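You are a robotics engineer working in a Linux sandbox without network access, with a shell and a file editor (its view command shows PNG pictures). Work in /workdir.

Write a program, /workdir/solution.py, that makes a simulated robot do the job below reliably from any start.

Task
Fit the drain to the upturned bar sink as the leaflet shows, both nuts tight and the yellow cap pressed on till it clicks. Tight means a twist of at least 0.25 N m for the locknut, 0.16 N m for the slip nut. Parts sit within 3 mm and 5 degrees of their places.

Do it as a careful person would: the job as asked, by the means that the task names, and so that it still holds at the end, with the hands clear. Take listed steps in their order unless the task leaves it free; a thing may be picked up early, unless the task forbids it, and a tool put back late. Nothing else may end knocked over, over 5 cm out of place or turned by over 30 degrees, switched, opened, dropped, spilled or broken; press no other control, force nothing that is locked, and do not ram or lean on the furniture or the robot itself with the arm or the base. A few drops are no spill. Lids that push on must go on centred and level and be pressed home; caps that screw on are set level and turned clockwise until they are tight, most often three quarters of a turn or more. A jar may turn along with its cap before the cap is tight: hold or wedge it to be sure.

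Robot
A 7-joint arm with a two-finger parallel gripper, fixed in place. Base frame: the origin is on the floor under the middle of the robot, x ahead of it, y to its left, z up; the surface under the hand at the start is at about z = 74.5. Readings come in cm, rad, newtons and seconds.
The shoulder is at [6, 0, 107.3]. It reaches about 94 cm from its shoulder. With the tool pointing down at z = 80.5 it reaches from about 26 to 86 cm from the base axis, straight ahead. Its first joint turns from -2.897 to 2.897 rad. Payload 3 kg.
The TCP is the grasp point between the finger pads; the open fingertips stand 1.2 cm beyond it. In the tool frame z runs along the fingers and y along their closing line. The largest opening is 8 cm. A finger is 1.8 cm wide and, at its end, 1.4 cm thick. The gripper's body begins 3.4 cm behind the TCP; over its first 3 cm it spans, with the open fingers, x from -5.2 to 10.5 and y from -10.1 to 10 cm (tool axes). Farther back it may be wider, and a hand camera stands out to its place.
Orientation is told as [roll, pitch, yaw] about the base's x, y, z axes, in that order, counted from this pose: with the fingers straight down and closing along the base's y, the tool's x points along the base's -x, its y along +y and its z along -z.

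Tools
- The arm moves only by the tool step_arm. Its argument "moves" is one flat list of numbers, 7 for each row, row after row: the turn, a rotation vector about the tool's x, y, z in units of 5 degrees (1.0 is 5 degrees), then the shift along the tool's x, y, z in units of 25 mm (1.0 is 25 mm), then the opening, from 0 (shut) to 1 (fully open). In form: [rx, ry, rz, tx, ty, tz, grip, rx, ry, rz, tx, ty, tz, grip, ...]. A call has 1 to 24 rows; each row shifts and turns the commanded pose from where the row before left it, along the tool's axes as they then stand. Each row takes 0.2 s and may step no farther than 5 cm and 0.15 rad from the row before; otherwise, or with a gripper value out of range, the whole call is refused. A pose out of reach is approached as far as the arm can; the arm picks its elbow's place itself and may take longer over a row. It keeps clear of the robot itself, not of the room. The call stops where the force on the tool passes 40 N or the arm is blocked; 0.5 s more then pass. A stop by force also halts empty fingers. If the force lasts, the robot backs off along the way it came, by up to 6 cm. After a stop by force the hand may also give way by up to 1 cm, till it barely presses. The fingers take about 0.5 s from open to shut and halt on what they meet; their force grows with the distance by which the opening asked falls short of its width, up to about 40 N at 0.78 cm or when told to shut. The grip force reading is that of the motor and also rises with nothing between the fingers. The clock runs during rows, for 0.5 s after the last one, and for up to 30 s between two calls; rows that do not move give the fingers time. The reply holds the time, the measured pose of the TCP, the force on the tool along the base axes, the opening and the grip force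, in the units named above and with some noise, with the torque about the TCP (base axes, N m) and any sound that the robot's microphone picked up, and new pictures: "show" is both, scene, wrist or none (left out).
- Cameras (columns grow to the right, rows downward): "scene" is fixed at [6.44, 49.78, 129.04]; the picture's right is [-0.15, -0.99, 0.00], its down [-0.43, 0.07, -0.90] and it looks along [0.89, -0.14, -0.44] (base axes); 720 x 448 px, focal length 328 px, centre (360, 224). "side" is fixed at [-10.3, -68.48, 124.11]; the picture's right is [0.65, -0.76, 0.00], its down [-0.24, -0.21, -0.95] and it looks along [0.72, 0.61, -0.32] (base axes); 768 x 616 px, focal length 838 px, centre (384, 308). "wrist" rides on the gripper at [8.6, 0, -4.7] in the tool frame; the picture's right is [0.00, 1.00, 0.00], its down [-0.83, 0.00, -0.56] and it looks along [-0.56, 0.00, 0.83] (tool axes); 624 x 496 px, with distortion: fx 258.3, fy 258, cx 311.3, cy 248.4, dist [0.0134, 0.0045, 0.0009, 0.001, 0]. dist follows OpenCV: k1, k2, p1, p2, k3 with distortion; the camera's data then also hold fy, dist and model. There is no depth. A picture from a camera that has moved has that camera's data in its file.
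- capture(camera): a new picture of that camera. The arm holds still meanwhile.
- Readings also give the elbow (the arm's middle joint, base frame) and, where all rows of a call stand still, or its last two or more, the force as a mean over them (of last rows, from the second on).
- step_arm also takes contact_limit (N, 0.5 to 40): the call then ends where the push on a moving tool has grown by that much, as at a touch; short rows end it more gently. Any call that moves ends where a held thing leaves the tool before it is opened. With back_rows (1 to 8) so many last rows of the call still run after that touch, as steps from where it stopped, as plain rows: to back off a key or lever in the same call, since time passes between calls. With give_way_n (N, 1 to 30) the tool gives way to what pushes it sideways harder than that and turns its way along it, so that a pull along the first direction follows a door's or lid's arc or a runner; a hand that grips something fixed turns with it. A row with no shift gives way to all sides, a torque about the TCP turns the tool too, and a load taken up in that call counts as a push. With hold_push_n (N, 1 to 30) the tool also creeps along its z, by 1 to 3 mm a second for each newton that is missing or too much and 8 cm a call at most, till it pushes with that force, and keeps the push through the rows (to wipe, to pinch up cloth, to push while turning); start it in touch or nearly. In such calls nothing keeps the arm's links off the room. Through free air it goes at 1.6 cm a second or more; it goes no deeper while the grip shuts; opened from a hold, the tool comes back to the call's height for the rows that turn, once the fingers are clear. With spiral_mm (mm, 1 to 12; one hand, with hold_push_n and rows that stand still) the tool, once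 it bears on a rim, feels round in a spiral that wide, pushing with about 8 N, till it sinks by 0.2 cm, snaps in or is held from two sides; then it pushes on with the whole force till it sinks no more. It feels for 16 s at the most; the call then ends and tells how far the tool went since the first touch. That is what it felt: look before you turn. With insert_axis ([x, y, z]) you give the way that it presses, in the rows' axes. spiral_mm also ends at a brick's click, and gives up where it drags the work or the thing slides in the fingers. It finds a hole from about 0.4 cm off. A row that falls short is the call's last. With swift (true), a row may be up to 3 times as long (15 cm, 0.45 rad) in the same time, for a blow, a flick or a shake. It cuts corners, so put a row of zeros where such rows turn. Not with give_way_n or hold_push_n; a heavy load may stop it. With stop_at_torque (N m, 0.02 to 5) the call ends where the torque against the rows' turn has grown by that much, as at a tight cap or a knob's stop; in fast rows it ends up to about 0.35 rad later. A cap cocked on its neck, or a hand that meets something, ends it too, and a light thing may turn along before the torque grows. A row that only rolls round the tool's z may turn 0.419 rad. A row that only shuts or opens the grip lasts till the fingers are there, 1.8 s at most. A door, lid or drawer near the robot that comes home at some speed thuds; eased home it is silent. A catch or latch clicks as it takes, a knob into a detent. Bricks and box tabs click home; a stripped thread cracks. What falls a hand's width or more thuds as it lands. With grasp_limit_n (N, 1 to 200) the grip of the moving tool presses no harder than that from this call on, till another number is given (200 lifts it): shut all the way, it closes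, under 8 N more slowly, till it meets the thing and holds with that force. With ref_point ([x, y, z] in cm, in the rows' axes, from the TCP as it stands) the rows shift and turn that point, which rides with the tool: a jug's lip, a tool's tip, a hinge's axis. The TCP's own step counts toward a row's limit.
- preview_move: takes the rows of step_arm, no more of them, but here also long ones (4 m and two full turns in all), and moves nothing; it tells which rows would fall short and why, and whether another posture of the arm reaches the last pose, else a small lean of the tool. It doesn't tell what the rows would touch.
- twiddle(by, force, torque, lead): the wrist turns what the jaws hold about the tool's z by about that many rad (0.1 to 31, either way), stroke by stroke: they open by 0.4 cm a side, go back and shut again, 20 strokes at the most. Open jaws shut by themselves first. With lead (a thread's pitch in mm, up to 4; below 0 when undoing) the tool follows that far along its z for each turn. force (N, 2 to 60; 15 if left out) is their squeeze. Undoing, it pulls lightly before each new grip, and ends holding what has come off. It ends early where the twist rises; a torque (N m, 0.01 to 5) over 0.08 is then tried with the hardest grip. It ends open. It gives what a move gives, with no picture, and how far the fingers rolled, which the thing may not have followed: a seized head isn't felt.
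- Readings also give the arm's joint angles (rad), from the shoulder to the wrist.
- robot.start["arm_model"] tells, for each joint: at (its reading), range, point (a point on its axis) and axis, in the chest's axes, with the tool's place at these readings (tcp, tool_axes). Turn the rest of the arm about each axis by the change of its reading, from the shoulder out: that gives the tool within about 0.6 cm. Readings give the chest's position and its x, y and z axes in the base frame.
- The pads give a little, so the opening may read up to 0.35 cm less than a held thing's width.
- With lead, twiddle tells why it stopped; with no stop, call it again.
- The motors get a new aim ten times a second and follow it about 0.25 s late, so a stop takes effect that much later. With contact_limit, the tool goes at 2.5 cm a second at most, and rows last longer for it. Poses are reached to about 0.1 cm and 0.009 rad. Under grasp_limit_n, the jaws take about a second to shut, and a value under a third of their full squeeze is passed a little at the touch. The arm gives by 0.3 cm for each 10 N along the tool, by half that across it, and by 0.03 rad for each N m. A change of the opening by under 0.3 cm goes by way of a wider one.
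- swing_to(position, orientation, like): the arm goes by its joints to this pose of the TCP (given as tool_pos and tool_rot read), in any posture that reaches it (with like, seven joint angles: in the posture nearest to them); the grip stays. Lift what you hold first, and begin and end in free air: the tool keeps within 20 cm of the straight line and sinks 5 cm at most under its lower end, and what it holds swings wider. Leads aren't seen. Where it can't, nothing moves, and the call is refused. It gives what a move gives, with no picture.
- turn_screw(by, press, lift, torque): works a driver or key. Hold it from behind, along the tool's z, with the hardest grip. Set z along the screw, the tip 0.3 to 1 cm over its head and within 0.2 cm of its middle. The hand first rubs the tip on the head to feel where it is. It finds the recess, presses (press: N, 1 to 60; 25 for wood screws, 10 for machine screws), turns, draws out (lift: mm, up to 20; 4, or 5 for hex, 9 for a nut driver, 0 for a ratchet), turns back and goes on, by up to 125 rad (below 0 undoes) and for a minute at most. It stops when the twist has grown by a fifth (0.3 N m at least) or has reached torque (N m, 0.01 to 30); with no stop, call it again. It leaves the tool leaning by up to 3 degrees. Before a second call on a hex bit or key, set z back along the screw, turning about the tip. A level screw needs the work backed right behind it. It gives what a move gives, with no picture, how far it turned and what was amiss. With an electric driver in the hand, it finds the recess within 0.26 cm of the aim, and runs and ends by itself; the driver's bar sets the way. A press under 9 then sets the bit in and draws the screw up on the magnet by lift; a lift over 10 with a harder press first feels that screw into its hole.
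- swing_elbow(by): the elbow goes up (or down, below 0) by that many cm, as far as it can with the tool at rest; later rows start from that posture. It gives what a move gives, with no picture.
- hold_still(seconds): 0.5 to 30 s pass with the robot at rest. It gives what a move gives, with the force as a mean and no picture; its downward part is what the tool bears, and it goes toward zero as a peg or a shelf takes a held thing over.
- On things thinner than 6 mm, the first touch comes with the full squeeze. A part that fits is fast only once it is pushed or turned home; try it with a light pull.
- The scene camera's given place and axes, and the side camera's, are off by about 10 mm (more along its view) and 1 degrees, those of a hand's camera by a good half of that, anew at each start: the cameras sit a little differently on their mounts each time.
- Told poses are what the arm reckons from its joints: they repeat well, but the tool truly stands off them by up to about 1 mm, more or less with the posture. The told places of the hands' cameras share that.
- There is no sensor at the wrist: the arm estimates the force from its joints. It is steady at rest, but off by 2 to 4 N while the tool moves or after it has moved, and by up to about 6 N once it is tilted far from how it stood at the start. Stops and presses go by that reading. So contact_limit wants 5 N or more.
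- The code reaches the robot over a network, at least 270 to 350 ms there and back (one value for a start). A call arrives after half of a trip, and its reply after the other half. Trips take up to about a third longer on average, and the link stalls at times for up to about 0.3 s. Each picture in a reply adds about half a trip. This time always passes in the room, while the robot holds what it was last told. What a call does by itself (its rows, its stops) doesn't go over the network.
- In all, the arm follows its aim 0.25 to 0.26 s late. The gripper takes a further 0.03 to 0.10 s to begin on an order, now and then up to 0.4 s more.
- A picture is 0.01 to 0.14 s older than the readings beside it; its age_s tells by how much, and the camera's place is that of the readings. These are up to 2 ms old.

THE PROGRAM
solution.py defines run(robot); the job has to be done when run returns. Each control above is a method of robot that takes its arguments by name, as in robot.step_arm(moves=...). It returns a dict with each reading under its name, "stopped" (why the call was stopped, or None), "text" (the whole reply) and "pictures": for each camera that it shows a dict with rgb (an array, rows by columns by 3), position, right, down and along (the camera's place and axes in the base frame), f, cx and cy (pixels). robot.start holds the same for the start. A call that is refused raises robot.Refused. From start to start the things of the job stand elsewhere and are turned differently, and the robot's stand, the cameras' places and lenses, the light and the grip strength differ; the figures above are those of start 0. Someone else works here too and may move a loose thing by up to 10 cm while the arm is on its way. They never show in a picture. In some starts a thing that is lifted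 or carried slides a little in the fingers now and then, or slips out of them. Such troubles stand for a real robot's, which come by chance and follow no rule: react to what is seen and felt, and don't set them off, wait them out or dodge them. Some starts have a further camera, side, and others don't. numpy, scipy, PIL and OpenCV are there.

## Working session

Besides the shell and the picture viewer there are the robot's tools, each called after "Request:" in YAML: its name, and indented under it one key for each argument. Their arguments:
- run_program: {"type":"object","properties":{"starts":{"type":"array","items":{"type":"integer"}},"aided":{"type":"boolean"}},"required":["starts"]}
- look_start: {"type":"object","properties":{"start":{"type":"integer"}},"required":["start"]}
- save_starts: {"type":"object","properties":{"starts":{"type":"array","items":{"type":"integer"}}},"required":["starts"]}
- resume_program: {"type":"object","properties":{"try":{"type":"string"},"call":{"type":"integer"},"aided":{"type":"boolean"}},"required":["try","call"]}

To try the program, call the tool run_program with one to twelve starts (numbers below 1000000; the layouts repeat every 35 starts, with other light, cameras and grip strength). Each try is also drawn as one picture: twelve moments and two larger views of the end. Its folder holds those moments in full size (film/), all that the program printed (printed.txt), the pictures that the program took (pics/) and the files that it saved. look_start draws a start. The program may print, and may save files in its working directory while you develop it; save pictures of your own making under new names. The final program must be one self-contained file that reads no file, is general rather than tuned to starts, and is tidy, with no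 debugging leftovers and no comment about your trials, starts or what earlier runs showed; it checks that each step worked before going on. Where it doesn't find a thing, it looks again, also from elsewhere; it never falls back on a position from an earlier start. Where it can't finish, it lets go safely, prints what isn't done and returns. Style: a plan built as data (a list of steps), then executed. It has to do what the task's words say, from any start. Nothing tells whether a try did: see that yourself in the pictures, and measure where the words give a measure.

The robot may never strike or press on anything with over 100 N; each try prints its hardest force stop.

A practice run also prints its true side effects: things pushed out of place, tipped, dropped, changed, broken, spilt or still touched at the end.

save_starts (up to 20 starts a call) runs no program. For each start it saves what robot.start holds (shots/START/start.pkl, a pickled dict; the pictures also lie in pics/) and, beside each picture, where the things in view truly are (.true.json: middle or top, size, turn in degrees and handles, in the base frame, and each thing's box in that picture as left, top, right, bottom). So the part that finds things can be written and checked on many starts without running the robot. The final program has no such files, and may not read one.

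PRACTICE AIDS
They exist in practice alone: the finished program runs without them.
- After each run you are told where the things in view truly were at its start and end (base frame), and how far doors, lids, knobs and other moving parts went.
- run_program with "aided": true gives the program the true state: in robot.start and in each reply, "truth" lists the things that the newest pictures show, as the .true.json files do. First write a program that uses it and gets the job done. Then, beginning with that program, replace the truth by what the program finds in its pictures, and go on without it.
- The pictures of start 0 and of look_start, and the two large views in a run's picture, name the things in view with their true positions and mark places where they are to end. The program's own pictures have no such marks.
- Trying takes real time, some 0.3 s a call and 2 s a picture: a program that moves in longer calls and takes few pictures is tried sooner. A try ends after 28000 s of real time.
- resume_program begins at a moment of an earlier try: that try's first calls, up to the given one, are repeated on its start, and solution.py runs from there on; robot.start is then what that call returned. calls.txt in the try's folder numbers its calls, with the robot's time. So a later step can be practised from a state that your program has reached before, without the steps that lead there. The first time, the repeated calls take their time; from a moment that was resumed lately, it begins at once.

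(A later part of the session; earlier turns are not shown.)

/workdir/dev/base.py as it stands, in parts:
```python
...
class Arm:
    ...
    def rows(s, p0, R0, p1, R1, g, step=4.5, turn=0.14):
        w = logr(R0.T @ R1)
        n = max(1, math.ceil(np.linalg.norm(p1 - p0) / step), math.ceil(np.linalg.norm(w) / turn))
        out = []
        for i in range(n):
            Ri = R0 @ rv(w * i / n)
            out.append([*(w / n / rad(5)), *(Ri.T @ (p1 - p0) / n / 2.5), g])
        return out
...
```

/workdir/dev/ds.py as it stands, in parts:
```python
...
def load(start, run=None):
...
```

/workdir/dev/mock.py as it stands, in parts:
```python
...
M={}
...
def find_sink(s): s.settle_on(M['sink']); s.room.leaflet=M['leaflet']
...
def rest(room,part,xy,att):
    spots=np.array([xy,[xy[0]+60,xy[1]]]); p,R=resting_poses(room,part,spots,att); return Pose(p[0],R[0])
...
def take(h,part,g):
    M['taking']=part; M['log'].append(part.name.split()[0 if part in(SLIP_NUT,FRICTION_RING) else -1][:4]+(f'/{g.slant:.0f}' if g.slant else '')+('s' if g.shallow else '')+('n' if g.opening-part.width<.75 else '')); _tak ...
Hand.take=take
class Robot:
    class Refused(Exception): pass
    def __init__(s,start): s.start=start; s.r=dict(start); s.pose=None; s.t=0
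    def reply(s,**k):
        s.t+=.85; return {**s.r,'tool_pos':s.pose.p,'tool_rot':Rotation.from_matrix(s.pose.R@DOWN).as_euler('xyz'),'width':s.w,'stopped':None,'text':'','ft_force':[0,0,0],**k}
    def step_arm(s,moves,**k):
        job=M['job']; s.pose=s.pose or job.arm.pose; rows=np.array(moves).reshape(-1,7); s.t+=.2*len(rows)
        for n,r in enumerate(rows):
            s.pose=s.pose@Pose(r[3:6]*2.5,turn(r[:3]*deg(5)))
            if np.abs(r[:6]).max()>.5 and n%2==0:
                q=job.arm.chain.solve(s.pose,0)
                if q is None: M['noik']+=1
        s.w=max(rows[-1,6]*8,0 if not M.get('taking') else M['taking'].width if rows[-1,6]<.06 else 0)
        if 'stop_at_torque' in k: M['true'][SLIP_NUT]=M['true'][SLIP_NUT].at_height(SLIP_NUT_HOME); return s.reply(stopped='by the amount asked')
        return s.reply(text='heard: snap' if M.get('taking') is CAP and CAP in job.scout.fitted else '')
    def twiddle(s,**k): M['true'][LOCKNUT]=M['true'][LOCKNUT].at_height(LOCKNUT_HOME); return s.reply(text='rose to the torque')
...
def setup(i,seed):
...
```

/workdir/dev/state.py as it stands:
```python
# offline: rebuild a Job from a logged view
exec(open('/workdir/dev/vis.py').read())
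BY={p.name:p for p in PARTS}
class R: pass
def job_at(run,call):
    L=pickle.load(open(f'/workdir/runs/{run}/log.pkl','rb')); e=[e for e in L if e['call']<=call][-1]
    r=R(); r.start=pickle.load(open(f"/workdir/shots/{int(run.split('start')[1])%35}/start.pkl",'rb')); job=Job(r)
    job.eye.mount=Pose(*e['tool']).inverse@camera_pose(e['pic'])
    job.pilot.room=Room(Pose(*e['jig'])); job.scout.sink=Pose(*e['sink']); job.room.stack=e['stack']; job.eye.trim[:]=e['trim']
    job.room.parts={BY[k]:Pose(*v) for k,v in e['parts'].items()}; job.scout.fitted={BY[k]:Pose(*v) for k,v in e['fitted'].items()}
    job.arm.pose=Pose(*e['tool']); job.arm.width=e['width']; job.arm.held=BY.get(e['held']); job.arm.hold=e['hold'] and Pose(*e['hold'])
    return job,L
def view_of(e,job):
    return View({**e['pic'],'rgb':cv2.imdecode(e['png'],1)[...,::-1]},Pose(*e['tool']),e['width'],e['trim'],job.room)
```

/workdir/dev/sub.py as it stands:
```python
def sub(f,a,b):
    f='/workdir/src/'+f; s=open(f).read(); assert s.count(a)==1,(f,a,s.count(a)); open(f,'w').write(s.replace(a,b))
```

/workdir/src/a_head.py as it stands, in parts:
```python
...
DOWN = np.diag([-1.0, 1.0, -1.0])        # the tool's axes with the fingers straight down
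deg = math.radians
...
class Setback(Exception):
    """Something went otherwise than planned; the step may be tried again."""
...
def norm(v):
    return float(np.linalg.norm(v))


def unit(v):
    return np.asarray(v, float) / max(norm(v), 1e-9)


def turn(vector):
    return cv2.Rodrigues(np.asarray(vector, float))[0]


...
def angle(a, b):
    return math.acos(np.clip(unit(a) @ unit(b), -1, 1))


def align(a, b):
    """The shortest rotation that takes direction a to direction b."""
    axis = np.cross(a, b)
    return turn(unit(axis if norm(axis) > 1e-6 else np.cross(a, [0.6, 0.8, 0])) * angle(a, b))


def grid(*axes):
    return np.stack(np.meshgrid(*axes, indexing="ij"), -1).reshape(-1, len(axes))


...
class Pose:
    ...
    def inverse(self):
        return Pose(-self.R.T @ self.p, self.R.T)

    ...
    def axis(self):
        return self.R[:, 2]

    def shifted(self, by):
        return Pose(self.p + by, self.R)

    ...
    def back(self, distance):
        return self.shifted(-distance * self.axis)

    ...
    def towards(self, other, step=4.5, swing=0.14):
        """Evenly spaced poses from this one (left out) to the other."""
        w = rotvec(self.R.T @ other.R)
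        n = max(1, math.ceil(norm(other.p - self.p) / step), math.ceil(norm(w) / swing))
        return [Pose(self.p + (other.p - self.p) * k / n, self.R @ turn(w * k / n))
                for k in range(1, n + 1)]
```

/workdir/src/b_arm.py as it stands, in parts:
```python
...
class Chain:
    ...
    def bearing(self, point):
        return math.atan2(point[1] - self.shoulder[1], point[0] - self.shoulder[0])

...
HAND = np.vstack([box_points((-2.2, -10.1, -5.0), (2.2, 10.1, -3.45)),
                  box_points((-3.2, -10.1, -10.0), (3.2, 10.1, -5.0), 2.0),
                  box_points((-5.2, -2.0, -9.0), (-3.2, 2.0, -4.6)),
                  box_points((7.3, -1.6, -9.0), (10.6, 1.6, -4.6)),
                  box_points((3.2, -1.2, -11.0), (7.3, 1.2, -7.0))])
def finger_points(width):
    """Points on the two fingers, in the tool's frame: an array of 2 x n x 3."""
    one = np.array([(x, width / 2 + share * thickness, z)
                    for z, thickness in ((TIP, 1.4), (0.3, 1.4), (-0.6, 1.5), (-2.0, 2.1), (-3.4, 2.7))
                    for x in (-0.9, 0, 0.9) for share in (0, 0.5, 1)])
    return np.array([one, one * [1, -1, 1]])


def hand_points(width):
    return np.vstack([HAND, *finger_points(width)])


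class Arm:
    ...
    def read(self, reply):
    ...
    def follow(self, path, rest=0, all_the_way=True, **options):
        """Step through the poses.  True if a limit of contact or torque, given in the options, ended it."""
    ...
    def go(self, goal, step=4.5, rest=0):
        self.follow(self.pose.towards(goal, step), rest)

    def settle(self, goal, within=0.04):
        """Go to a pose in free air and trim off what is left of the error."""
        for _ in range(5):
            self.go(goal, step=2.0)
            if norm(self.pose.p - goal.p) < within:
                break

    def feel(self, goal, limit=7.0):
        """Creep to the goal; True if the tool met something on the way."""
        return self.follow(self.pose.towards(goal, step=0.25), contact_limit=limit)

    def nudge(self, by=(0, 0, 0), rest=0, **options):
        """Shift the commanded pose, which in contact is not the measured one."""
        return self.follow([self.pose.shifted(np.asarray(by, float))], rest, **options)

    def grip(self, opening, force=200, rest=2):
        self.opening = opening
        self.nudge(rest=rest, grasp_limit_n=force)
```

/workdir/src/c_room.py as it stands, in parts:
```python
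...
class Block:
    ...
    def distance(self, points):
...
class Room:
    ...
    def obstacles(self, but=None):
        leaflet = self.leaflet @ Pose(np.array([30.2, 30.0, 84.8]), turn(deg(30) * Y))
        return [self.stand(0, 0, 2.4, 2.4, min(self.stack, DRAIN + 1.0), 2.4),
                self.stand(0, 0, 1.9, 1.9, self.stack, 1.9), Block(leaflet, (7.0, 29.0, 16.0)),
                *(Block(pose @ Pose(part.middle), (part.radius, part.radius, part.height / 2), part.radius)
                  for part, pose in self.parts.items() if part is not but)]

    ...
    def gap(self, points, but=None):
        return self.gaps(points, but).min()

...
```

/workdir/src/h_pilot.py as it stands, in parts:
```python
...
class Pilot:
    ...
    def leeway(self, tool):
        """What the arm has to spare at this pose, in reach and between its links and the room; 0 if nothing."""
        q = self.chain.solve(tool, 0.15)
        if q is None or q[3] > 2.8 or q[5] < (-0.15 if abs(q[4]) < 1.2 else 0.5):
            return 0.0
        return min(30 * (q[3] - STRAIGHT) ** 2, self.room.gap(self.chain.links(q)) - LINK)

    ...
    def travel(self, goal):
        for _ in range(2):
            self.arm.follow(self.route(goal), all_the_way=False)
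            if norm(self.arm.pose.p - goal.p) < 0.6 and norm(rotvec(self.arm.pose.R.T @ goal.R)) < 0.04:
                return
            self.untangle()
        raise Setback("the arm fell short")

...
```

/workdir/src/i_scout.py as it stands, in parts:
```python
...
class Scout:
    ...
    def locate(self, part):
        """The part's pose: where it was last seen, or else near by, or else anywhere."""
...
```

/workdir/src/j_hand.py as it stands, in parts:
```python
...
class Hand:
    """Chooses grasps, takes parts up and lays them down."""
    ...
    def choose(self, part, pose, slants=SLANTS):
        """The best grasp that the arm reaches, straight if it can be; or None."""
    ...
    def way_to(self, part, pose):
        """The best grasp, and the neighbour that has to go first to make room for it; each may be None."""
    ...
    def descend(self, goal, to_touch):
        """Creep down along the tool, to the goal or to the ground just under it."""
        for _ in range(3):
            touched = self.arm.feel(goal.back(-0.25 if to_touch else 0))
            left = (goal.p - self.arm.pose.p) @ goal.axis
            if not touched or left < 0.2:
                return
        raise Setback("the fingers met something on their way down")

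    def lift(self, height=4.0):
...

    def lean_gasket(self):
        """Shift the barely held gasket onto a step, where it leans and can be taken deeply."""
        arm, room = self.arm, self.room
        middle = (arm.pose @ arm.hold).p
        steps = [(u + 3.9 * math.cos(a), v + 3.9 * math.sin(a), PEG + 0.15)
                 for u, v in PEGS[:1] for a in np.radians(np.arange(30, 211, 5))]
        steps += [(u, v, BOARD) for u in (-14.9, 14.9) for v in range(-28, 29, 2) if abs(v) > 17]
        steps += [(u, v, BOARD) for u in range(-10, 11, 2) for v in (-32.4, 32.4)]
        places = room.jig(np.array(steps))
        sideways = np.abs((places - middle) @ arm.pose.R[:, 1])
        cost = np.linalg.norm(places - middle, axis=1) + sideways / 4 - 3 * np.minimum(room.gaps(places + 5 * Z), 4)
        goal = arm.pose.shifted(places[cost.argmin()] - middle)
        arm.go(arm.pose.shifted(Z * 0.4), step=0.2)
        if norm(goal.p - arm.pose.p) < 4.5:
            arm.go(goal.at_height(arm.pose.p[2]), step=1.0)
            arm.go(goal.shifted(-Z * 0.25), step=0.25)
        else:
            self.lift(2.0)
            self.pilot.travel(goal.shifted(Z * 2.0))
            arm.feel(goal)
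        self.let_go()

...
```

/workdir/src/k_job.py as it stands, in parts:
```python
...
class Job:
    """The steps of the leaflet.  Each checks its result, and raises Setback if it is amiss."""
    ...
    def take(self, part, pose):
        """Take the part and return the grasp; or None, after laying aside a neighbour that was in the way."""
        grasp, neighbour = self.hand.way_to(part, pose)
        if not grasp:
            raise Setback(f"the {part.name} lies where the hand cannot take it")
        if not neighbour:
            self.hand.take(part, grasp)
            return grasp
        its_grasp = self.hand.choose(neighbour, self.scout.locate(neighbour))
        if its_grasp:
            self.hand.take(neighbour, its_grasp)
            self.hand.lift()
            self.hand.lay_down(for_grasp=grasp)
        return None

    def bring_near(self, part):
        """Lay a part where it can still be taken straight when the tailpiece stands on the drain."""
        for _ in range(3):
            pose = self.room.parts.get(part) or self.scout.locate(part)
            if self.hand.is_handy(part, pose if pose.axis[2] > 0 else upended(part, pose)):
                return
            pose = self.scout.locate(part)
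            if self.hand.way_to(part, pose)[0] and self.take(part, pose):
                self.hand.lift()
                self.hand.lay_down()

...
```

View /workdir/runs/034_start8/pics/000_side.png

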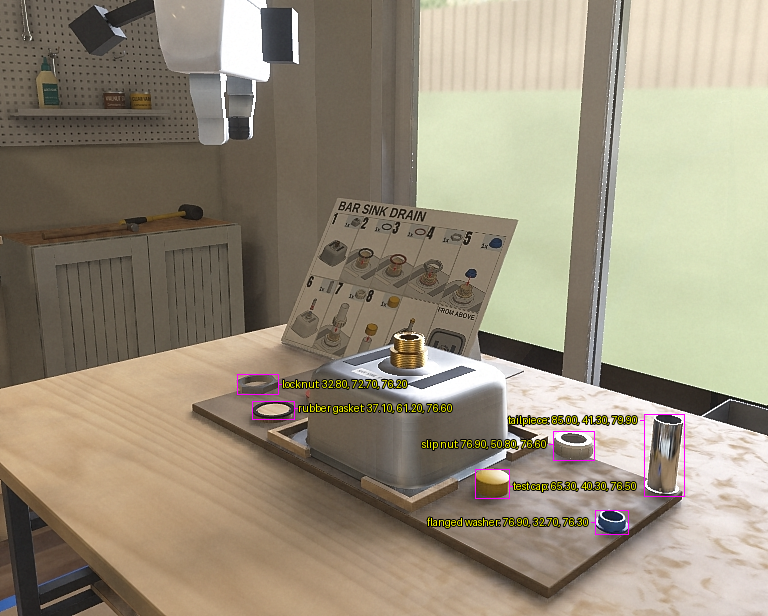

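View /workdir/runs/034_start8/pics/000_scene.png

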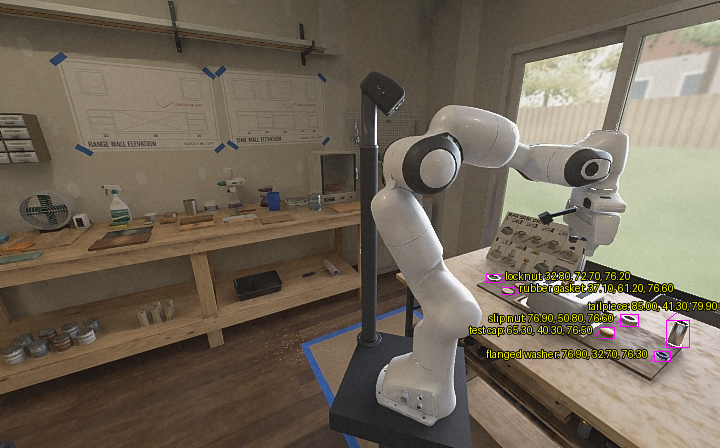

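```bash
cd /workdir/dev; python3 - <<'E'
from sub import sub
sub('j_hand.py','''        for _ in range(3):
            touched = self.arm.feel(goal.back(-0.25 if to_touch else 0))
            left = (goal.p - self.arm.pose.p) @ goal.axis
            if not touched or left < 0.2:
                return
        raise Setback("the fingers met something on their way down")
''','''        deepest = goal.back(-0.25 if to_touch else 0)
        for _ in range(3):
            touched = self.arm.feel(deepest)
            short = (deepest.p - self.arm.pose.p) @ goal.axis
            if to_touch and not touched and short > 0.1:
                self.arm.nudge(-short * goal.axis)
            if not touched or short < 0.2 + 0.25 * to_touch:
                return
        raise Setback("the fingers met something on their way down")
''')
sub('j_hand.py','''    def lean_gasket(self):
''','''    def slides(self, part, pose):
        """Level shifts that take the part, past everything, to where it can be taken; the best first."""
        room, hull, middle = self.room, pose(part.hull), pose(part.middle)
        shifts = [length * turn(Z * deg(way))[:, 0] for length, way in grid((4, 6, 8, 11), range(0, 360, 15))]
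        for shift in sorted(shifts, key=lambda shift: norm(middle + shift - self.arm.chain.shoulder) + norm(shift) / 2
                            - min(room.gap([middle + shift + 6 * Z], part), 6)):
            swept = hull + np.linspace(0.1, 1, 10)[:, None, None] * shift
            ground = room.ground(swept[..., :2])
            if (np.ptp(ground[-1]) == 0 and (ground < np.maximum(swept[..., 2], ground[0]) + 0.4).all()
                    and ground.max() <= ground[0].max() and ground[-1, 0] > hull[:, 2].min() - 0.4
                    and min(block.distance(np.vstack(swept)).min() for block in room.obstacles(part)) > 0.3):
                level = align(pose.axis, Z) @ pose.R if angle(pose.axis, Z) < deg(50) else pose.R
                if self.choose(part, Pose(np.r_[(middle + shift)[:2], ground[-1, 0] + part.height / 2]
                                          - level @ part.middle, level)):
                    yield shift

    def hooks(self, point, part):
        """Tool poses that have the lowest corner of the shut fingers at that point; the roomiest first."""
        fingers, hooks = np.vstack(finger_points(0)), []
        for yaw, slant, roll in np.radians(grid(range(-60, 61, 20), range(0, 61, 10), range(0, 360, 20))):
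            attitude = turn(Z * (self.arm.chain.bearing(point) + yaw)) @ DOWN @ turn(Y * -slant) @ turn(Z * roll)
            tips = fingers @ attitude.T
            tool = Pose(point - tips[tips[:, 2] < tips[:, 2].min() + 0.05].mean(0), attitude)
            room = min(self.room.gap(tool.shifted(Z)(hand_points(0)), part), self.room.gap(tool(HAND)), 1.0)
            if room > 0.5:
                hooks.append((room + min(self.pilot.leeway(tool), 3.0) - abs(slant - deg(25)), tool))
        return [tool for score, tool in sorted(hooks, key=lambda hook: -hook[0]) if self.pilot.leeway(tool) > 0.7]

    def rake(self, part, pose):
        """Hook the shut fingertips into a part that cannot be taken where it lies, and slide it to where it can."""
        arm, middle = self.arm, pose(part.middle)
        point = np.r_[middle[:2], max(middle[2] + part.height / 2 - 0.6, self.room.ground(middle[:2]))]
        hooks = self.hooks(point, part)
        for shift in self.slides(part, pose) if hooks else ():
            pull = shift + unit(shift) * max(part.core[0] - 1.0, 0)
            for tool in hooks:
                way = tool.towards(tool.shifted(pull), 2.0) + [tool.shifted(Z * 3)]
                if all(self.pilot.leeway(step) > 0.7 and self.room.gap(step.shifted(Z / 2)(hand_points(0)), part) > 0.4
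                       for step in way):
                    self.pilot.travel(tool.shifted(Z * 3 + pull / 4))
                    arm.grip(0, 10)
                    arm.settle(tool.shifted(Z * 1.2))
                    if arm.feel(tool.shifted(-Z * 0.1)):
                        arm.nudge(-Z * 0.08)
                    arm.follow(arm.pose.towards(arm.pose.shifted(pull), 0.5), contact_limit=9)
                    arm.go(arm.pose.shifted(Z * 4), step=1.5)
                    arm.grip(8.0, rest=0)
                    self.room.parts[part] = pose.shifted(shift)
                    return
        raise Setback(f"the {part.name} lies where the hand cannot take it")

    def lean_gasket(self):
''')
sub('k_job.py','''        """Take the part and return the grasp; or None, after laying aside a neighbour that was in the way."""
        grasp, neighbour = self.hand.way_to(part, pose)
        if not grasp:
            raise Setback(f"the {part.name} lies where the hand cannot take it")
''','''        """Take the part and return the grasp; or None, after moving it or its neighbour to make that possible."""
        grasp, neighbour = self.hand.way_to(part, pose)
        if not grasp:
            return self.hand.rake(part, pose)
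''')
sub('k_job.py','''            pose = self.scout.locate(part)
            if self.hand.way_to(part, pose)[0] and self.take(part, pose):
''','''            if self.take(part, self.scout.locate(part)):
''')
E
cd ..; python3 - <<'E'
import re
s=open('dev/mock.py').read()
s=s.replace("class Robot:","""_rake=Hand.rake
def rake(h,part,pose):
    _rake(h,part,pose); p=h.room.parts[part]; M['log'].append('rake %s'%(h.room.jig.inverse(p.p)[:2].round())); M['true'][part]=rest(h.room,part,p(part.middle)[:2],align(p.axis,Z)@p.R if p.axis[2]>.5 else p.R)
Hand.rake=rake
class Robot:""",1)
open('dev/mock.py','w').write(s)
E
grep -n "def gap\|def gaps" -A4 src/c_room.py | head -20; dev/mk 8 4:2 33:2
```

```text
68:    def gaps(self, points, but=None):
69-        """How far each point is from everything but that part."""
70-        blocks = self.supports() + self.obstacles(but)
71-        return np.min([points[:, 2] - TABLE] + [block.distance(points) for block in blocks], 0)
72-
73:    def gap(self, points, but=None):
74-        return self.gaps(points, but).min()
75-
76-    def could_carry(self, points):
77-        """Whether a thing with these points neither floats nor is sunk, and is no drawing on the leaflet."""
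4:2 <locknut [13. 13. 77.] t15> slip/24 laid [ -2. -20.] t0 gasks gask fric [Setback (put the locknut on): the locknut lies where the hand cannot take i] FAIL | 194s pics 29 noik 0 cpu 12
8  [Setback (have the slip nut within reach): the slip nut lies where the hand ] FAIL | 46s pics 10 noik 0 cpu 16
33:2 <friction ring [ 8. 15. 77.] t15> gasks gask [Setback (put the friction ring on): the friction ring lies where the hand c] FAIL | 109s pics 19 noik 0 cpu 16
```

```bash
cd /workdir; cat > /tmp/r8.py <<'E'
import sys
a=sys.argv[1]; name=sys.argv[2]; sys.argv=sys.argv[:1]
exec(open('/workdir/dev/mock.py').read())
i,seed=map(int,(a+':0').split(':')[:2]); setup(i,seed)
r=Robot(pickle.load(open(f'/workdir/shots/{i}/start.pkl','rb'))); job=Job(r); job.find_sink(); job.room.parts=dict(M['true'])
part=BY[name]; pose=M['true'][part]; h=job.hand; P=builtins.print
P(pose.p, pose.axis, job.room.jig.inverse(pose.p))
middle=pose(part.middle); point = np.r_[middle[:2], max(middle[2] + part.height / 2 - 0.6, job.room.ground(middle[:2]))]
t=time.process_time(); hooks=h.hooks(point,part); P(len(hooks), time.process_time()-t)
for k in hooks[:8]: P(k.axis.round(2), job.pilot.leeway(k), job.pilot.leeway(k.shifted(Z*3)))
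t=time.process_time(); sl=list(h.slides(part,pose)); P([ (job.room.jig.R.T@s).round(1)[:2].tolist() for s in sl], time.process_time()-t)
E
python3 /tmp/r8.py 8 "slip nut"; python3 /tmp/r8.py 4:2 locknut; python3 /tmp/r8.py 33:2 "friction ring"
```

```text
[76.9 50.8 75.7] [0. 0. 1.] [ 13.28893937 -16.49676042  75.7       ]
0 1.371923977
[79.6614913  15.91346326 76.37134659] [0.1830127  0.1830127  0.96592583] [12.6614913  12.91346326 76.37134659]
0 1.315879146
[44.04431251 69.37175482 76.4498451 ] [-0.1830127   0.1830127   0.96592583] [ 8.13842118 14.91818531 76.4498451 ]
0 1.3392742139999998Traceback (most recent call last):
  File "/tmp/r8.py", line 11, in <module>
    t=time.process_time(); sl=list(h.slides(part,pose)); P([ (job.room.jig.R.T@s).round(1)[:2].tolist() for s in sl], time.process_time()-t)
                              ~~~~^^^^^^^^^^^^^^^^^^^^^
  File "/workdir/src/j_hand.py", line 212, in slides
    for shift in sorted(shifts, key=lambda shift: norm(middle + shift - self.arm.chain.shoulder) + norm(shift) / 2
                 ~~~~~~^^^^^^^^^^^^^^^^^^^^^^^^^^^^^^^^^^^^^^^^^^^^^^^^^^^^^^^^^^^^^^^^^^^^^^^^^^^^^^^^^^^^^^^^^^^
                        - min(room.gap([middle + shift + 6 * Z], part), 6)):
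                        ^^^^^^^^^^^^^^^^^^^^^^^^^^^^^^^^^^^^^^^^^^^^^^^^^^^
  File "/workdir/src/j_hand.py", line 213, in <lambda>
    - min(room.gap([middle + shift + 6 * Z], part), 6)):
          ~~~~~~~~^^^^^^^^^^^^^^^^^^^^^^^^^^^^^^^^
  File "/workdir/src/c_room.py", line 74, in gap
    return self.gaps(points, but).min()
           ~~~~~~~~~^^^^^^^^^^^^^
  File "/workdir/src/c_room.py", line 71, in gaps
    return np.min([points[:, 2] - TABLE] + [block.distance(points) for block in blocks], 0)
                   ~~~~~~^^^^^^
TypeError: list indices must be integers or slices, not tuple
Traceback (most recent call last):
  File "/tmp/r8.py", line 11, in <module>
    t=time.process_time(); sl=list(h.slides(part,pose)); P([ (job.room.jig.R.T@s).round(1)[:2].tolist() for s in sl], time.process_time()-t)
                              ~~~~^^^^^^^^^^^^^^^^^^^^^
  File "/workdir/src/j_hand.py", line 212, in slides
    for shift in sorted(shifts, key=lambda shift: norm(middle + shift - self.arm.chain.shoulder) + norm(shift) / 2
                 ~~~~~~^^^^^^^^^^^^^^^^^^^^^^^^^^^^^^^^^^^^^^^^^^^^^^^^^^^^^^^^^^^^^^^^^^^^^^^^^^^^^^^^^^^^^^^^^^^
  File "/workdir/src/j_hand.py", line 213, in <lambda>
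    - min(room.gap([middle + shift + 6 * Z], part), 6)):
          ~~~~~~~~^^^^^^^^^^^^^^^^^^^^^^^^^^^^^^^^
  File "/workdir/src/c_room.py", line 74, in gap
    return self.gaps(points, but).min()
           ~~~~~~~~~^^^^^^^^^^^^^
  File "/workdir/src/c_room.py", line 71, in gaps
    return np.min([points[:, 2] - TABLE] + [block.distance(points) for block in blocks], 0)
                   ~~~~~~^^^^^^
TypeError: list indices must be integers or slices, not tuple
Traceback (most recent call last):
  File "/tmp/r8.py", line 11, in <module>
    t=time.process_time(); sl=list(h.slides(part,pose)); P([ (job.room.jig.R.T@s).round(1)[:2].tolist() for s in sl], time.process_time()-t)
                              ~~~~^^^^^^^^^^^^^^^^^^^^^
  File "/workdir/src/j_hand.py", line 212, in slides
    for shift in sorted(shifts, key=lambda shift: norm(middle + shift - self.arm.chain.shoulder) + norm(shift) / 2
                 ~~~~~~^^^^^^^^^^^^^^^^^^^^^^^^^^^^^^^^^^^^^^^^^^^^^^^^^^^^^^^^^^^^^^^^^^^^^^^^^^^^^^^^^^^^^^^^^^^
  File "/workdir/src/j_hand.py", line 213, in <lambda>
    - min(room.gap([middle + shift + 6 * Z], part), 6)):
          ~~~~~~~~^^^^^^^^^^^^^^^^^^^^^^^^^^^^^^^^
  File "/workdir/src/c_room.py", line 74, in gap
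    return self.gaps(points, but).min()
           ~~~~~~~~~^^^^^^^^^^^^^
  File "/workdir/src/c_room.py", line 71, in gaps
    return np.min([points[:, 2] - TABLE] + [block.distance(points) for block in blocks], 0)
                   ~~~~~~^^^^^^
TypeError: list indices must be integers or slices, not tuple
```

```bash
cd /workdir/dev; python3 - <<'E'
from sub import sub
sub('j_hand.py','room.gap([middle + shift + 6 * Z], part)','room.gap((middle + shift + 6 * Z)[None], part)')
E
cat >> /tmp/r8.py <<'E'
fingers=np.vstack(finger_points(0)); rows=[]
for yaw, slant, roll in np.radians(grid(range(-60, 61, 20), range(0, 71, 10), range(0, 360, 10))):
    attitude = turn(Z * (job.arm.chain.bearing(point) + yaw)) @ DOWN @ turn(Y * -slant) @ turn(Z * roll)
    tips = fingers @ attitude.T
    tool = Pose(point - tips[tips[:, 2] < tips[:, 2].min() + 0.05].mean(0), attitude)
    g1,g2=job.room.gap(tool.shifted(Z)(hand_points(0)), part), job.room.gap(tool(HAND))
    lw=job.pilot.leeway(tool)
    rows.append((min(g1,g2,lw),*np.degrees([yaw,slant,roll]),g1,g2,lw))
for r in sorted(rows,reverse=True)[:8]: P(np.round(r,2))
E
python3 /tmp/r8.py 8 "slip nut"; python3 /tmp/r8.py 4:2 locknut; python3 /tmp/r8.py 33:2 "friction ring"
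```

```text
[76.9 50.8 75.7] [0. 0. 1.] [ 13.28893937 -16.49676042  75.7       ]
0 1.4014281590000002
[[-10.6, -2.8], [-8.0, 0.0], [-7.7, -2.1], [-9.5, -5.5], [-6.9, -4.0], [-5.2, -3.0], [-4.2, -4.2], [-5.7, -5.7], [-7.8, -7.8], [-3.0, -5.2], [-4.0, -6.9], [-5.5, -9.5]] 34.438788479
[  0.39  20.    30.   220.     0.91   0.78   0.39]
[  0.29  20.    30.   280.     0.31   0.29   0.87]
[8.0e-02 2.0e+01 3.0e+01 2.3e+02 1.4e+00 1.4e+00 8.0e-02]
[6.0e-02 2.0e+01 3.0e+01 2.9e+02 6.0e-02 6.0e-02 2.3e-01]
[  0.    60.    40.   170.     1.32   0.64   0.  ]
[  0.    60.    40.   160.     1.04   1.04   0.  ]
[  0.    60.    40.   150.     1.13   1.11   0.  ]
[  0.    60.    40.   140.     1.42   0.51   0.  ]
[79.6614913  15.91346326 76.37134659] [0.1830127  0.1830127  0.96592583] [12.6614913  12.91346326 76.37134659]
0 1.357772752
[[-3.0, 5.2], [-4.0, 6.9], [-5.5, 9.5], [-2.8, 10.6]] 0.496279581
[ 5.00e-02 -6.00e+01  3.00e+01  1.10e+02  5.00e-02  5.00e-02  2.52e+00]
[ 4.00e-02 -6.00e+01  3.00e+01  1.00e+02  4.00e-02  4.00e-02  2.74e+00]
[  0.   -60.    40.    40.     0.4    0.06   0.  ]
[ 0.e+00 -6.e+01  3.e+01  4.e+01  1.e-02  1.e-02  0.e+00]
[ -0.19 -40.    10.   110.    -0.12  -0.19   0.  ]
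[ -0.19 -60.    20.   100.    -0.17  -0.19   2.15]
[ -0.22 -40.    20.   100.    -0.15  -0.22   1.32]
[ -0.28 -60.    50.   210.    -0.28  -0.28   3.4 ]
[44.04431251 69.37175482 76.4498451 ] [-0.1830127   0.1830127   0.96592583] [ 8.13842118 14.91818531 76.4498451 ]
0 1.383716443
[[-0.0, 4.0], [1.0, 3.9], [-2.1, 7.7], [0.0, 6.0], [1.6, 5.8], [-0.0, 8.0], [2.1, 7.7], [-0.0, 11.0]] 6.6830929690000005
[  0.   -60.    30.    50.     0.61   0.32   0.  ]
[  0.   -60.    30.    40.     0.61   0.61   0.  ]
[ 0.e+00 -6.e+01  3.e+01  3.e+01  3.e-02  3.e-02  0.e+00]
[-6.00e-02 -6.00e+01  5.00e+01  2.00e+02  1.50e-01 -6.00e-02  4.14e+00]
[ -0.1  -60.    30.    60.     0.17  -0.1    0.  ]
[ -0.23 -40.    30.   100.     0.18  -0.23   2.35]
[ -0.23 -60.    30.    80.    -0.21  -0.23   2.92]
[ -0.24 -60.    20.    50.    -0.24  -0.24   0.  ]
```

```bash
cd /workdir; dev/build
```

```text
1905 solution.py
```

Request:
run_program:
  starts: [71,72,73,74,75,77,80,81,84]
  aided: true

```text
start 71: the program ran to its end; ended at 1068 s after 474 calls; force stops 1, the hardest at 40 N; side effects: none; picture: runs/035_start71/film.png
truly, at the start (base frame, cm): rubber gasket middle [33.6, 57.6, 76.6], turned -45.0 degrees; friction ring middle [40.3, 64.3, 76.6], turned -45.0 degrees; flanged washer middle [63.6, 19.6, 76.3], turned -101.0 degrees; tailpiece middle [81.2, 25.0, 76.2], turned -139.0 degrees; locknut middle [24.9, 72.4, 75.0], turned -176.0 degrees; slip nut middle [45.1, 32.0, 75.4], turned -36.0 degrees; test cap middle [72.9, 47.2, 76.5], turned -88.0 degrees
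truly, at the end (base frame, cm): rubber gasket middle [52.3, 49.6, 86.6], turned -48.0 degrees; flanged washer middle [52.4, 49.6, 90.5], turned -101.0 degrees; tailpiece middle [52.4, 49.6, 94.4], turned -101.0 degrees; locknut middle [52.4, 49.5, 87.5], turned 171.0 degrees; slip nut middle [52.4, 49.5, 89.9], turned -35.0 degrees; test cap middle [52.4, 49.6, 98.2], turned -88.0 degrees; bar sink middle [52.4, 49.5, 82.9], turned -48.0 degrees
Setback (put the rubber gasket on): the arm was stopped: stopped in row 1: the force on the tool passed its limit at 40 N (the readings are from after the stop); the commanded pose is now the measured one

start 72: the program ran to its end; ended at 1051 s after 441 calls; force stops 0; side effects: none; picture: runs/035_start72/film.png
truly, at the start (base frame, cm): rubber gasket middle [37.1, 61.2, 76.6], turned -45.0 degrees; friction ring middle [43.8, 67.9, 76.6], turned -45.0 degrees; flanged washer middle [71.6, 42.6, 76.3], turned -10.0 degrees; tailpiece middle [75.2, 35.8, 79.9], turned -45.0 degrees; locknut middle [30.1, 51.8, 75.0], turned 38.0 degrees; slip nut middle [82.9, 31.0, 75.4], turned 138.0 degrees; test cap middle [73.2, 21.6, 75.3], turned 140.0 degrees; bar sink middle [55.9, 53.0, 82.9], turned -45.0 degrees
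truly, at the end (base frame, cm): rubber gasket middle [55.7, 53.0, 86.6], turned -47.0 degrees; friction ring middle [55.8, 52.9, 86.9], turned -55.0 degrees; flanged washer middle [55.7, 52.9, 90.5], turned -11.0 degrees; tailpiece middle [55.7, 52.9, 94.4], turned -46.0 degrees; locknut middle [55.8, 52.9, 87.5], turned 32.0 degrees; slip nut middle [55.8, 52.9, 89.9], turned 123.0 degrees; test cap middle [55.7, 52.9, 98.2], turned 139.0 degrees; bar sink middle [55.8, 52.9, 82.9], turned -48.0 degrees
Setback (have the slip nut within reach): the slip nut is no longer where it was seen

start 73: the program ran to its end; ended at 1113 s after 477 calls; force stops 0; side effects: none; picture: runs/035_start73/film.png
truly, at the start (base frame, cm): rubber gasket middle [33.6, 57.6, 76.6], turned -45.0 degrees; friction ring middle [40.3, 64.3, 76.6], turned -45.0 degrees; flanged washer middle [64.1, 36.3, 76.3], turned 137.0 degrees; tailpiece middle [59.2, 19.6, 78.7], turned 25.0 degrees; locknut middle [28.9, 70.2, 76.2], turned 41.0 degrees; slip nut middle [81.4, 40.9, 76.2], turned 107.0 degrees; test cap middle [69.1, 27.9, 76.5], turned 93.0 degrees
truly, at the end (base frame, cm): rubber gasket middle [52.4, 49.4, 86.6], turned -38.0 degrees; flanged washer middle [52.5, 49.5, 90.5], turned 131.0 degrees; tailpiece middle [52.5, 49.5, 94.4], turned 24.0 degrees; locknut middle [52.5, 49.5, 87.5], turned 19.0 degrees; slip nut middle [52.5, 49.5, 89.9], turned 176.0 degrees; test cap middle [52.5, 49.5, 98.3], turned 110.0 degrees; bar sink middle [52.5, 49.5, 82.9], turned -48.0 degrees

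start 74: the program ran to its end; ended at 1702 s after 669 calls; force stops 0; side effects: none; picture: runs/035_start74/film.png
truly, at the start (base frame, cm): rubber gasket middle [59.5, 22.0, 76.6], turned -90.0 degrees; friction ring middle [69.0, 22.0, 76.6], turned -90.0 degrees; flanged washer middle [74.7, -20.2, 76.3], turned 166.0 degrees; tailpiece middle [68.3, -30.3, 78.7], turned 147.0 degrees; locknut middle [76.7, 23.5, 76.2], turned -1.0 degrees; slip nut middle [78.8, -28.0, 76.4], turned 165.0 degrees; test cap middle [60.5, -27.0, 76.5], turned 24.0 degrees
truly, at the end (base frame, cm): rubber gasket middle [66.9, 2.4, 86.6], turned -102.0 degrees; friction ring middle [66.8, 2.5, 86.9], turned -103.0 degrees; flanged washer middle [66.8, 2.5, 90.5], turned 157.0 degrees; tailpiece middle [66.8, 2.5, 94.4], turned 166.0 degrees; locknut middle [66.8, 2.5, 87.5], turned -20.0 degrees; slip nut middle [66.8, 2.5, 89.9], turned -104.0 degrees; test cap middle [57.9, -26.5, 76.5], turned 17.0 degrees; bar sink middle [66.8, 2.5, 82.9], turned -102.0 degrees; sink jig board middle [66.8, 2.5, 75.7], turned -100.0 degrees
Setback (tighten the slip nut): the slip nut is not down and tight
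Setback (tighten the slip nut): the slip nut is not down and tight
ABORT

start 75: the program ran to its end; ended at 1190 s after 505 calls; force stops 0; side effects: none; picture: runs/035_start75/film.png
truly, at the start (base frame, cm): rubber gasket middle [64.5, 27.0, 76.6], turned -90.0 degrees; friction ring middle [74.0, 27.0, 76.6], turned -90.0 degrees; flanged washer middle [81.4, -15.4, 76.3], turned 165.0 degrees; tailpiece middle [58.7, -25.0, 78.7], turned -125.0 degrees; locknut middle [74.5, 38.0, 76.2], turned -106.0 degrees; slip nut middle [54.3, 5.5, 75.4], turned 11.0 degrees; test cap middle [78.8, -23.7, 76.2], turned -131.0 degrees
truly, at the end (base frame, cm): rubber gasket middle [71.9, 7.9, 86.6], turned -72.0 degrees; friction ring middle [72.1, 7.9, 86.9], turned -93.0 degrees; tailpiece middle [72.1, 7.9, 94.4], turned -155.0 degrees; locknut middle [72.0, 7.9, 87.5], turned -115.0 degrees; slip nut middle [72.0, 7.9, 89.9], turned 10.0 degrees; test cap middle [72.1, 7.9, 98.3], turned -96.0 degrees; bar sink middle [72.0, 7.9, 82.9], turned -93.0 degrees
Setback (put the rubber gasket on): the part slipped out of the fingers
Setback (put the flanged washer on): the flanged washer is no longer where it was seen

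start 77: the program ran to its end; ended at 1036 s after 458 calls; force stops 0; side effects: none; picture: runs/035_start77/film.png
truly, at the start (base frame, cm): rubber gasket middle [37.1, 61.2, 76.6], turned -45.0 degrees; friction ring middle [43.8, 67.9, 76.6], turned -45.0 degrees; flanged washer middle [84.1, 26.8, 75.1], turned 85.0 degrees; tailpiece middle [51.3, 35.3, 78.7], turned -60.0 degrees; locknut middle [28.6, 67.7, 76.2], turned -167.0 degrees; slip nut middle [65.6, 21.9, 76.1], turned -112.0 degrees; test cap middle [70.3, 26.9, 76.5], turned 31.0 degrees; bar sink middle [55.9, 53.0, 82.9], turned -45.0 degrees
truly, at the end (base frame, cm): rubber gasket middle [55.9, 53.2, 86.6], turned -48.0 degrees; friction ring middle [55.9, 53.1, 86.9], turned -48.0 degrees; flanged washer middle [55.9, 53.1, 90.5], turned -138.0 degrees; tailpiece middle [56.0, 53.1, 94.4], turned -60.0 degrees; locknut middle [55.9, 53.1, 87.5], turned -175.0 degrees; slip nut middle [55.9, 53.1, 89.9], turned -145.0 degrees; test cap middle [56.0, 53.2, 98.3], turned 30.0 degrees; bar sink middle [55.9, 53.1, 82.9], turned -48.0 degrees
Setback (put the slip nut on): there is no clear way for the hand

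start 80: the program ran to its end; ended at 1701 s after 740 calls; force stops 0; side effects: drain slip is still touched; picture: runs/035_start80/film.png
truly, at the start (base frame, cm): rubber gasket middle [37.1, 54.1, 76.6], turned -45.0 degrees; friction ring middle [43.8, 60.8, 76.6], turned -45.0 degrees; flanged washer middle [62.6, 16.4, 75.1], turned -9.0 degrees; tailpiece middle [46.7, 31.3, 78.7], turned 40.0 degrees; locknut middle [33.7, 66.3, 76.2], turned 19.0 degrees; slip nut middle [73.4, 14.3, 75.4], turned -138.0 degrees; test cap middle [72.9, 30.6, 76.5], turned -28.0 degrees
truly, at the end (base frame, cm): rubber gasket middle [55.9, 46.0, 86.6], turned -53.0 degrees; friction ring middle [55.9, 46.0, 86.9], turned -46.0 degrees; flanged washer middle [55.9, 46.0, 90.5], turned -8.0 degrees; tailpiece middle [56.0, 46.0, 94.4], turned 41.0 degrees; locknut middle [55.9, 46.0, 87.5], turned 5.0 degrees; slip nut middle [55.9, 46.0, 89.9], turned -135.0 degrees; test cap middle [73.0, 30.6, 76.5], turned -28.0 degrees; bar sink middle [55.9, 46.0, 82.9], turned -46.0 degrees; sink jig board middle [56.0, 46.0, 75.7], turned -45.0 degrees; drain leaflet middle [52.1, 87.9, 87.8], turned -47.0 degrees
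truly, parts that move: blue mailer right front ear turns from 90 (shut) to 0 (open) degrees: -0 at the start, -0 to -0 on the way, -0 at the end
Setback (have the gasket lie flat): the rubber gasket does not go down
Setback (have the gasket lie flat): the rubber gasket does not go down
Setback (have the gasket lie flat): the rubber gasket does not go down
Setback (have the gasket lie flat): the rubber gasket does not go down
Setback (have the gasket lie flat): the rubber gasket does not go down
Setback (have the gasket lie flat): the rubber gasket does not go down
ABORT

start 81: the program ran to its end; ended at 1064 s after 449 calls; force stops 0; side effects: none; picture: runs/035_start81/film.png
truly, at the start (base frame, cm): rubber gasket middle [59.5, 22.0, 76.6], turned -90.0 degrees; friction ring middle [69.0, 22.0, 76.6], turned -90.0 degrees; flanged washer middle [44.2, -23.8, 75.1], turned 78.0 degrees; tailpiece middle [71.5, -17.9, 79.9], turned 127.0 degrees; locknut middle [65.2, 32.4, 76.2], turned 152.0 degrees; slip nut middle [50.5, 5.4, 75.4], turned 164.0 degrees; test cap middle [50.0, -3.7, 75.3], turned -123.0 degrees
truly, at the end (base frame, cm): rubber gasket middle [67.1, 3.0, 86.6], turned -91.0 degrees; friction ring middle [67.0, 2.9, 86.9], turned -93.0 degrees; flanged washer middle [67.0, 3.0, 90.5], turned 78.0 degrees; tailpiece middle [67.0, 3.0, 94.4], turned 125.0 degrees; locknut middle [67.0, 3.0, 87.5], turned 138.0 degrees; slip nut middle [67.0, 3.0, 89.9], turned -2.0 degrees; test cap middle [67.0, 3.0, 98.2], turned -123.0 degrees; bar sink middle [67.0, 3.0, 82.9], turned -93.0 degrees; sink jig board middle [67.0, 3.0, 75.7], turned -90.0 degrees

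start 84: the program ran to its end; ended at 1031 s after 426 calls; force stops 0; side effects: none; picture: runs/035_start84/film.png
truly, at the start (base frame, cm): rubber gasket middle [59.5, 12.0, 76.6], turned -90.0 degrees; friction ring middle [69.0, 12.0, 76.6], turned -90.0 degrees; flanged washer middle [44.4, -18.6, 75.1], turned 63.0 degrees; tailpiece middle [80.3, -27.6, 79.9], turned 92.0 degrees; locknut middle [58.4, 26.4, 75.7], turned 160.0 degrees; slip nut middle [61.8, -38.5, 76.4], turned -79.0 degrees; test cap middle [74.6, -39.7, 76.0], turned 165.0 degrees; bar sink middle [67.0, -7.0, 82.9], turned -90.0 degrees; sink jig board middle [67.0, -7.0, 75.7], turned -90.0 degrees
truly, at the end (base frame, cm): rubber gasket middle [66.8, -7.0, 86.6], turned -93.0 degrees; friction ring middle [66.9, -7.1, 86.9], turned -92.0 degrees; flanged washer middle [66.9, -7.0, 90.5], turned 62.0 degrees; tailpiece middle [66.9, -7.0, 94.4], turned 91.0 degrees; locknut middle [66.9, -7.0, 87.5], turned 154.0 degrees; slip nut middle [66.9, -7.0, 89.9], turned -80.0 degrees; test cap middle [66.9, -7.0, 98.2], turned -167.0 degrees; bar sink middle [66.9, -7.0, 82.9], turned -93.0 degrees; sink jig board middle [66.9, -7.0, 75.7], turned -90.0 degrees
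```

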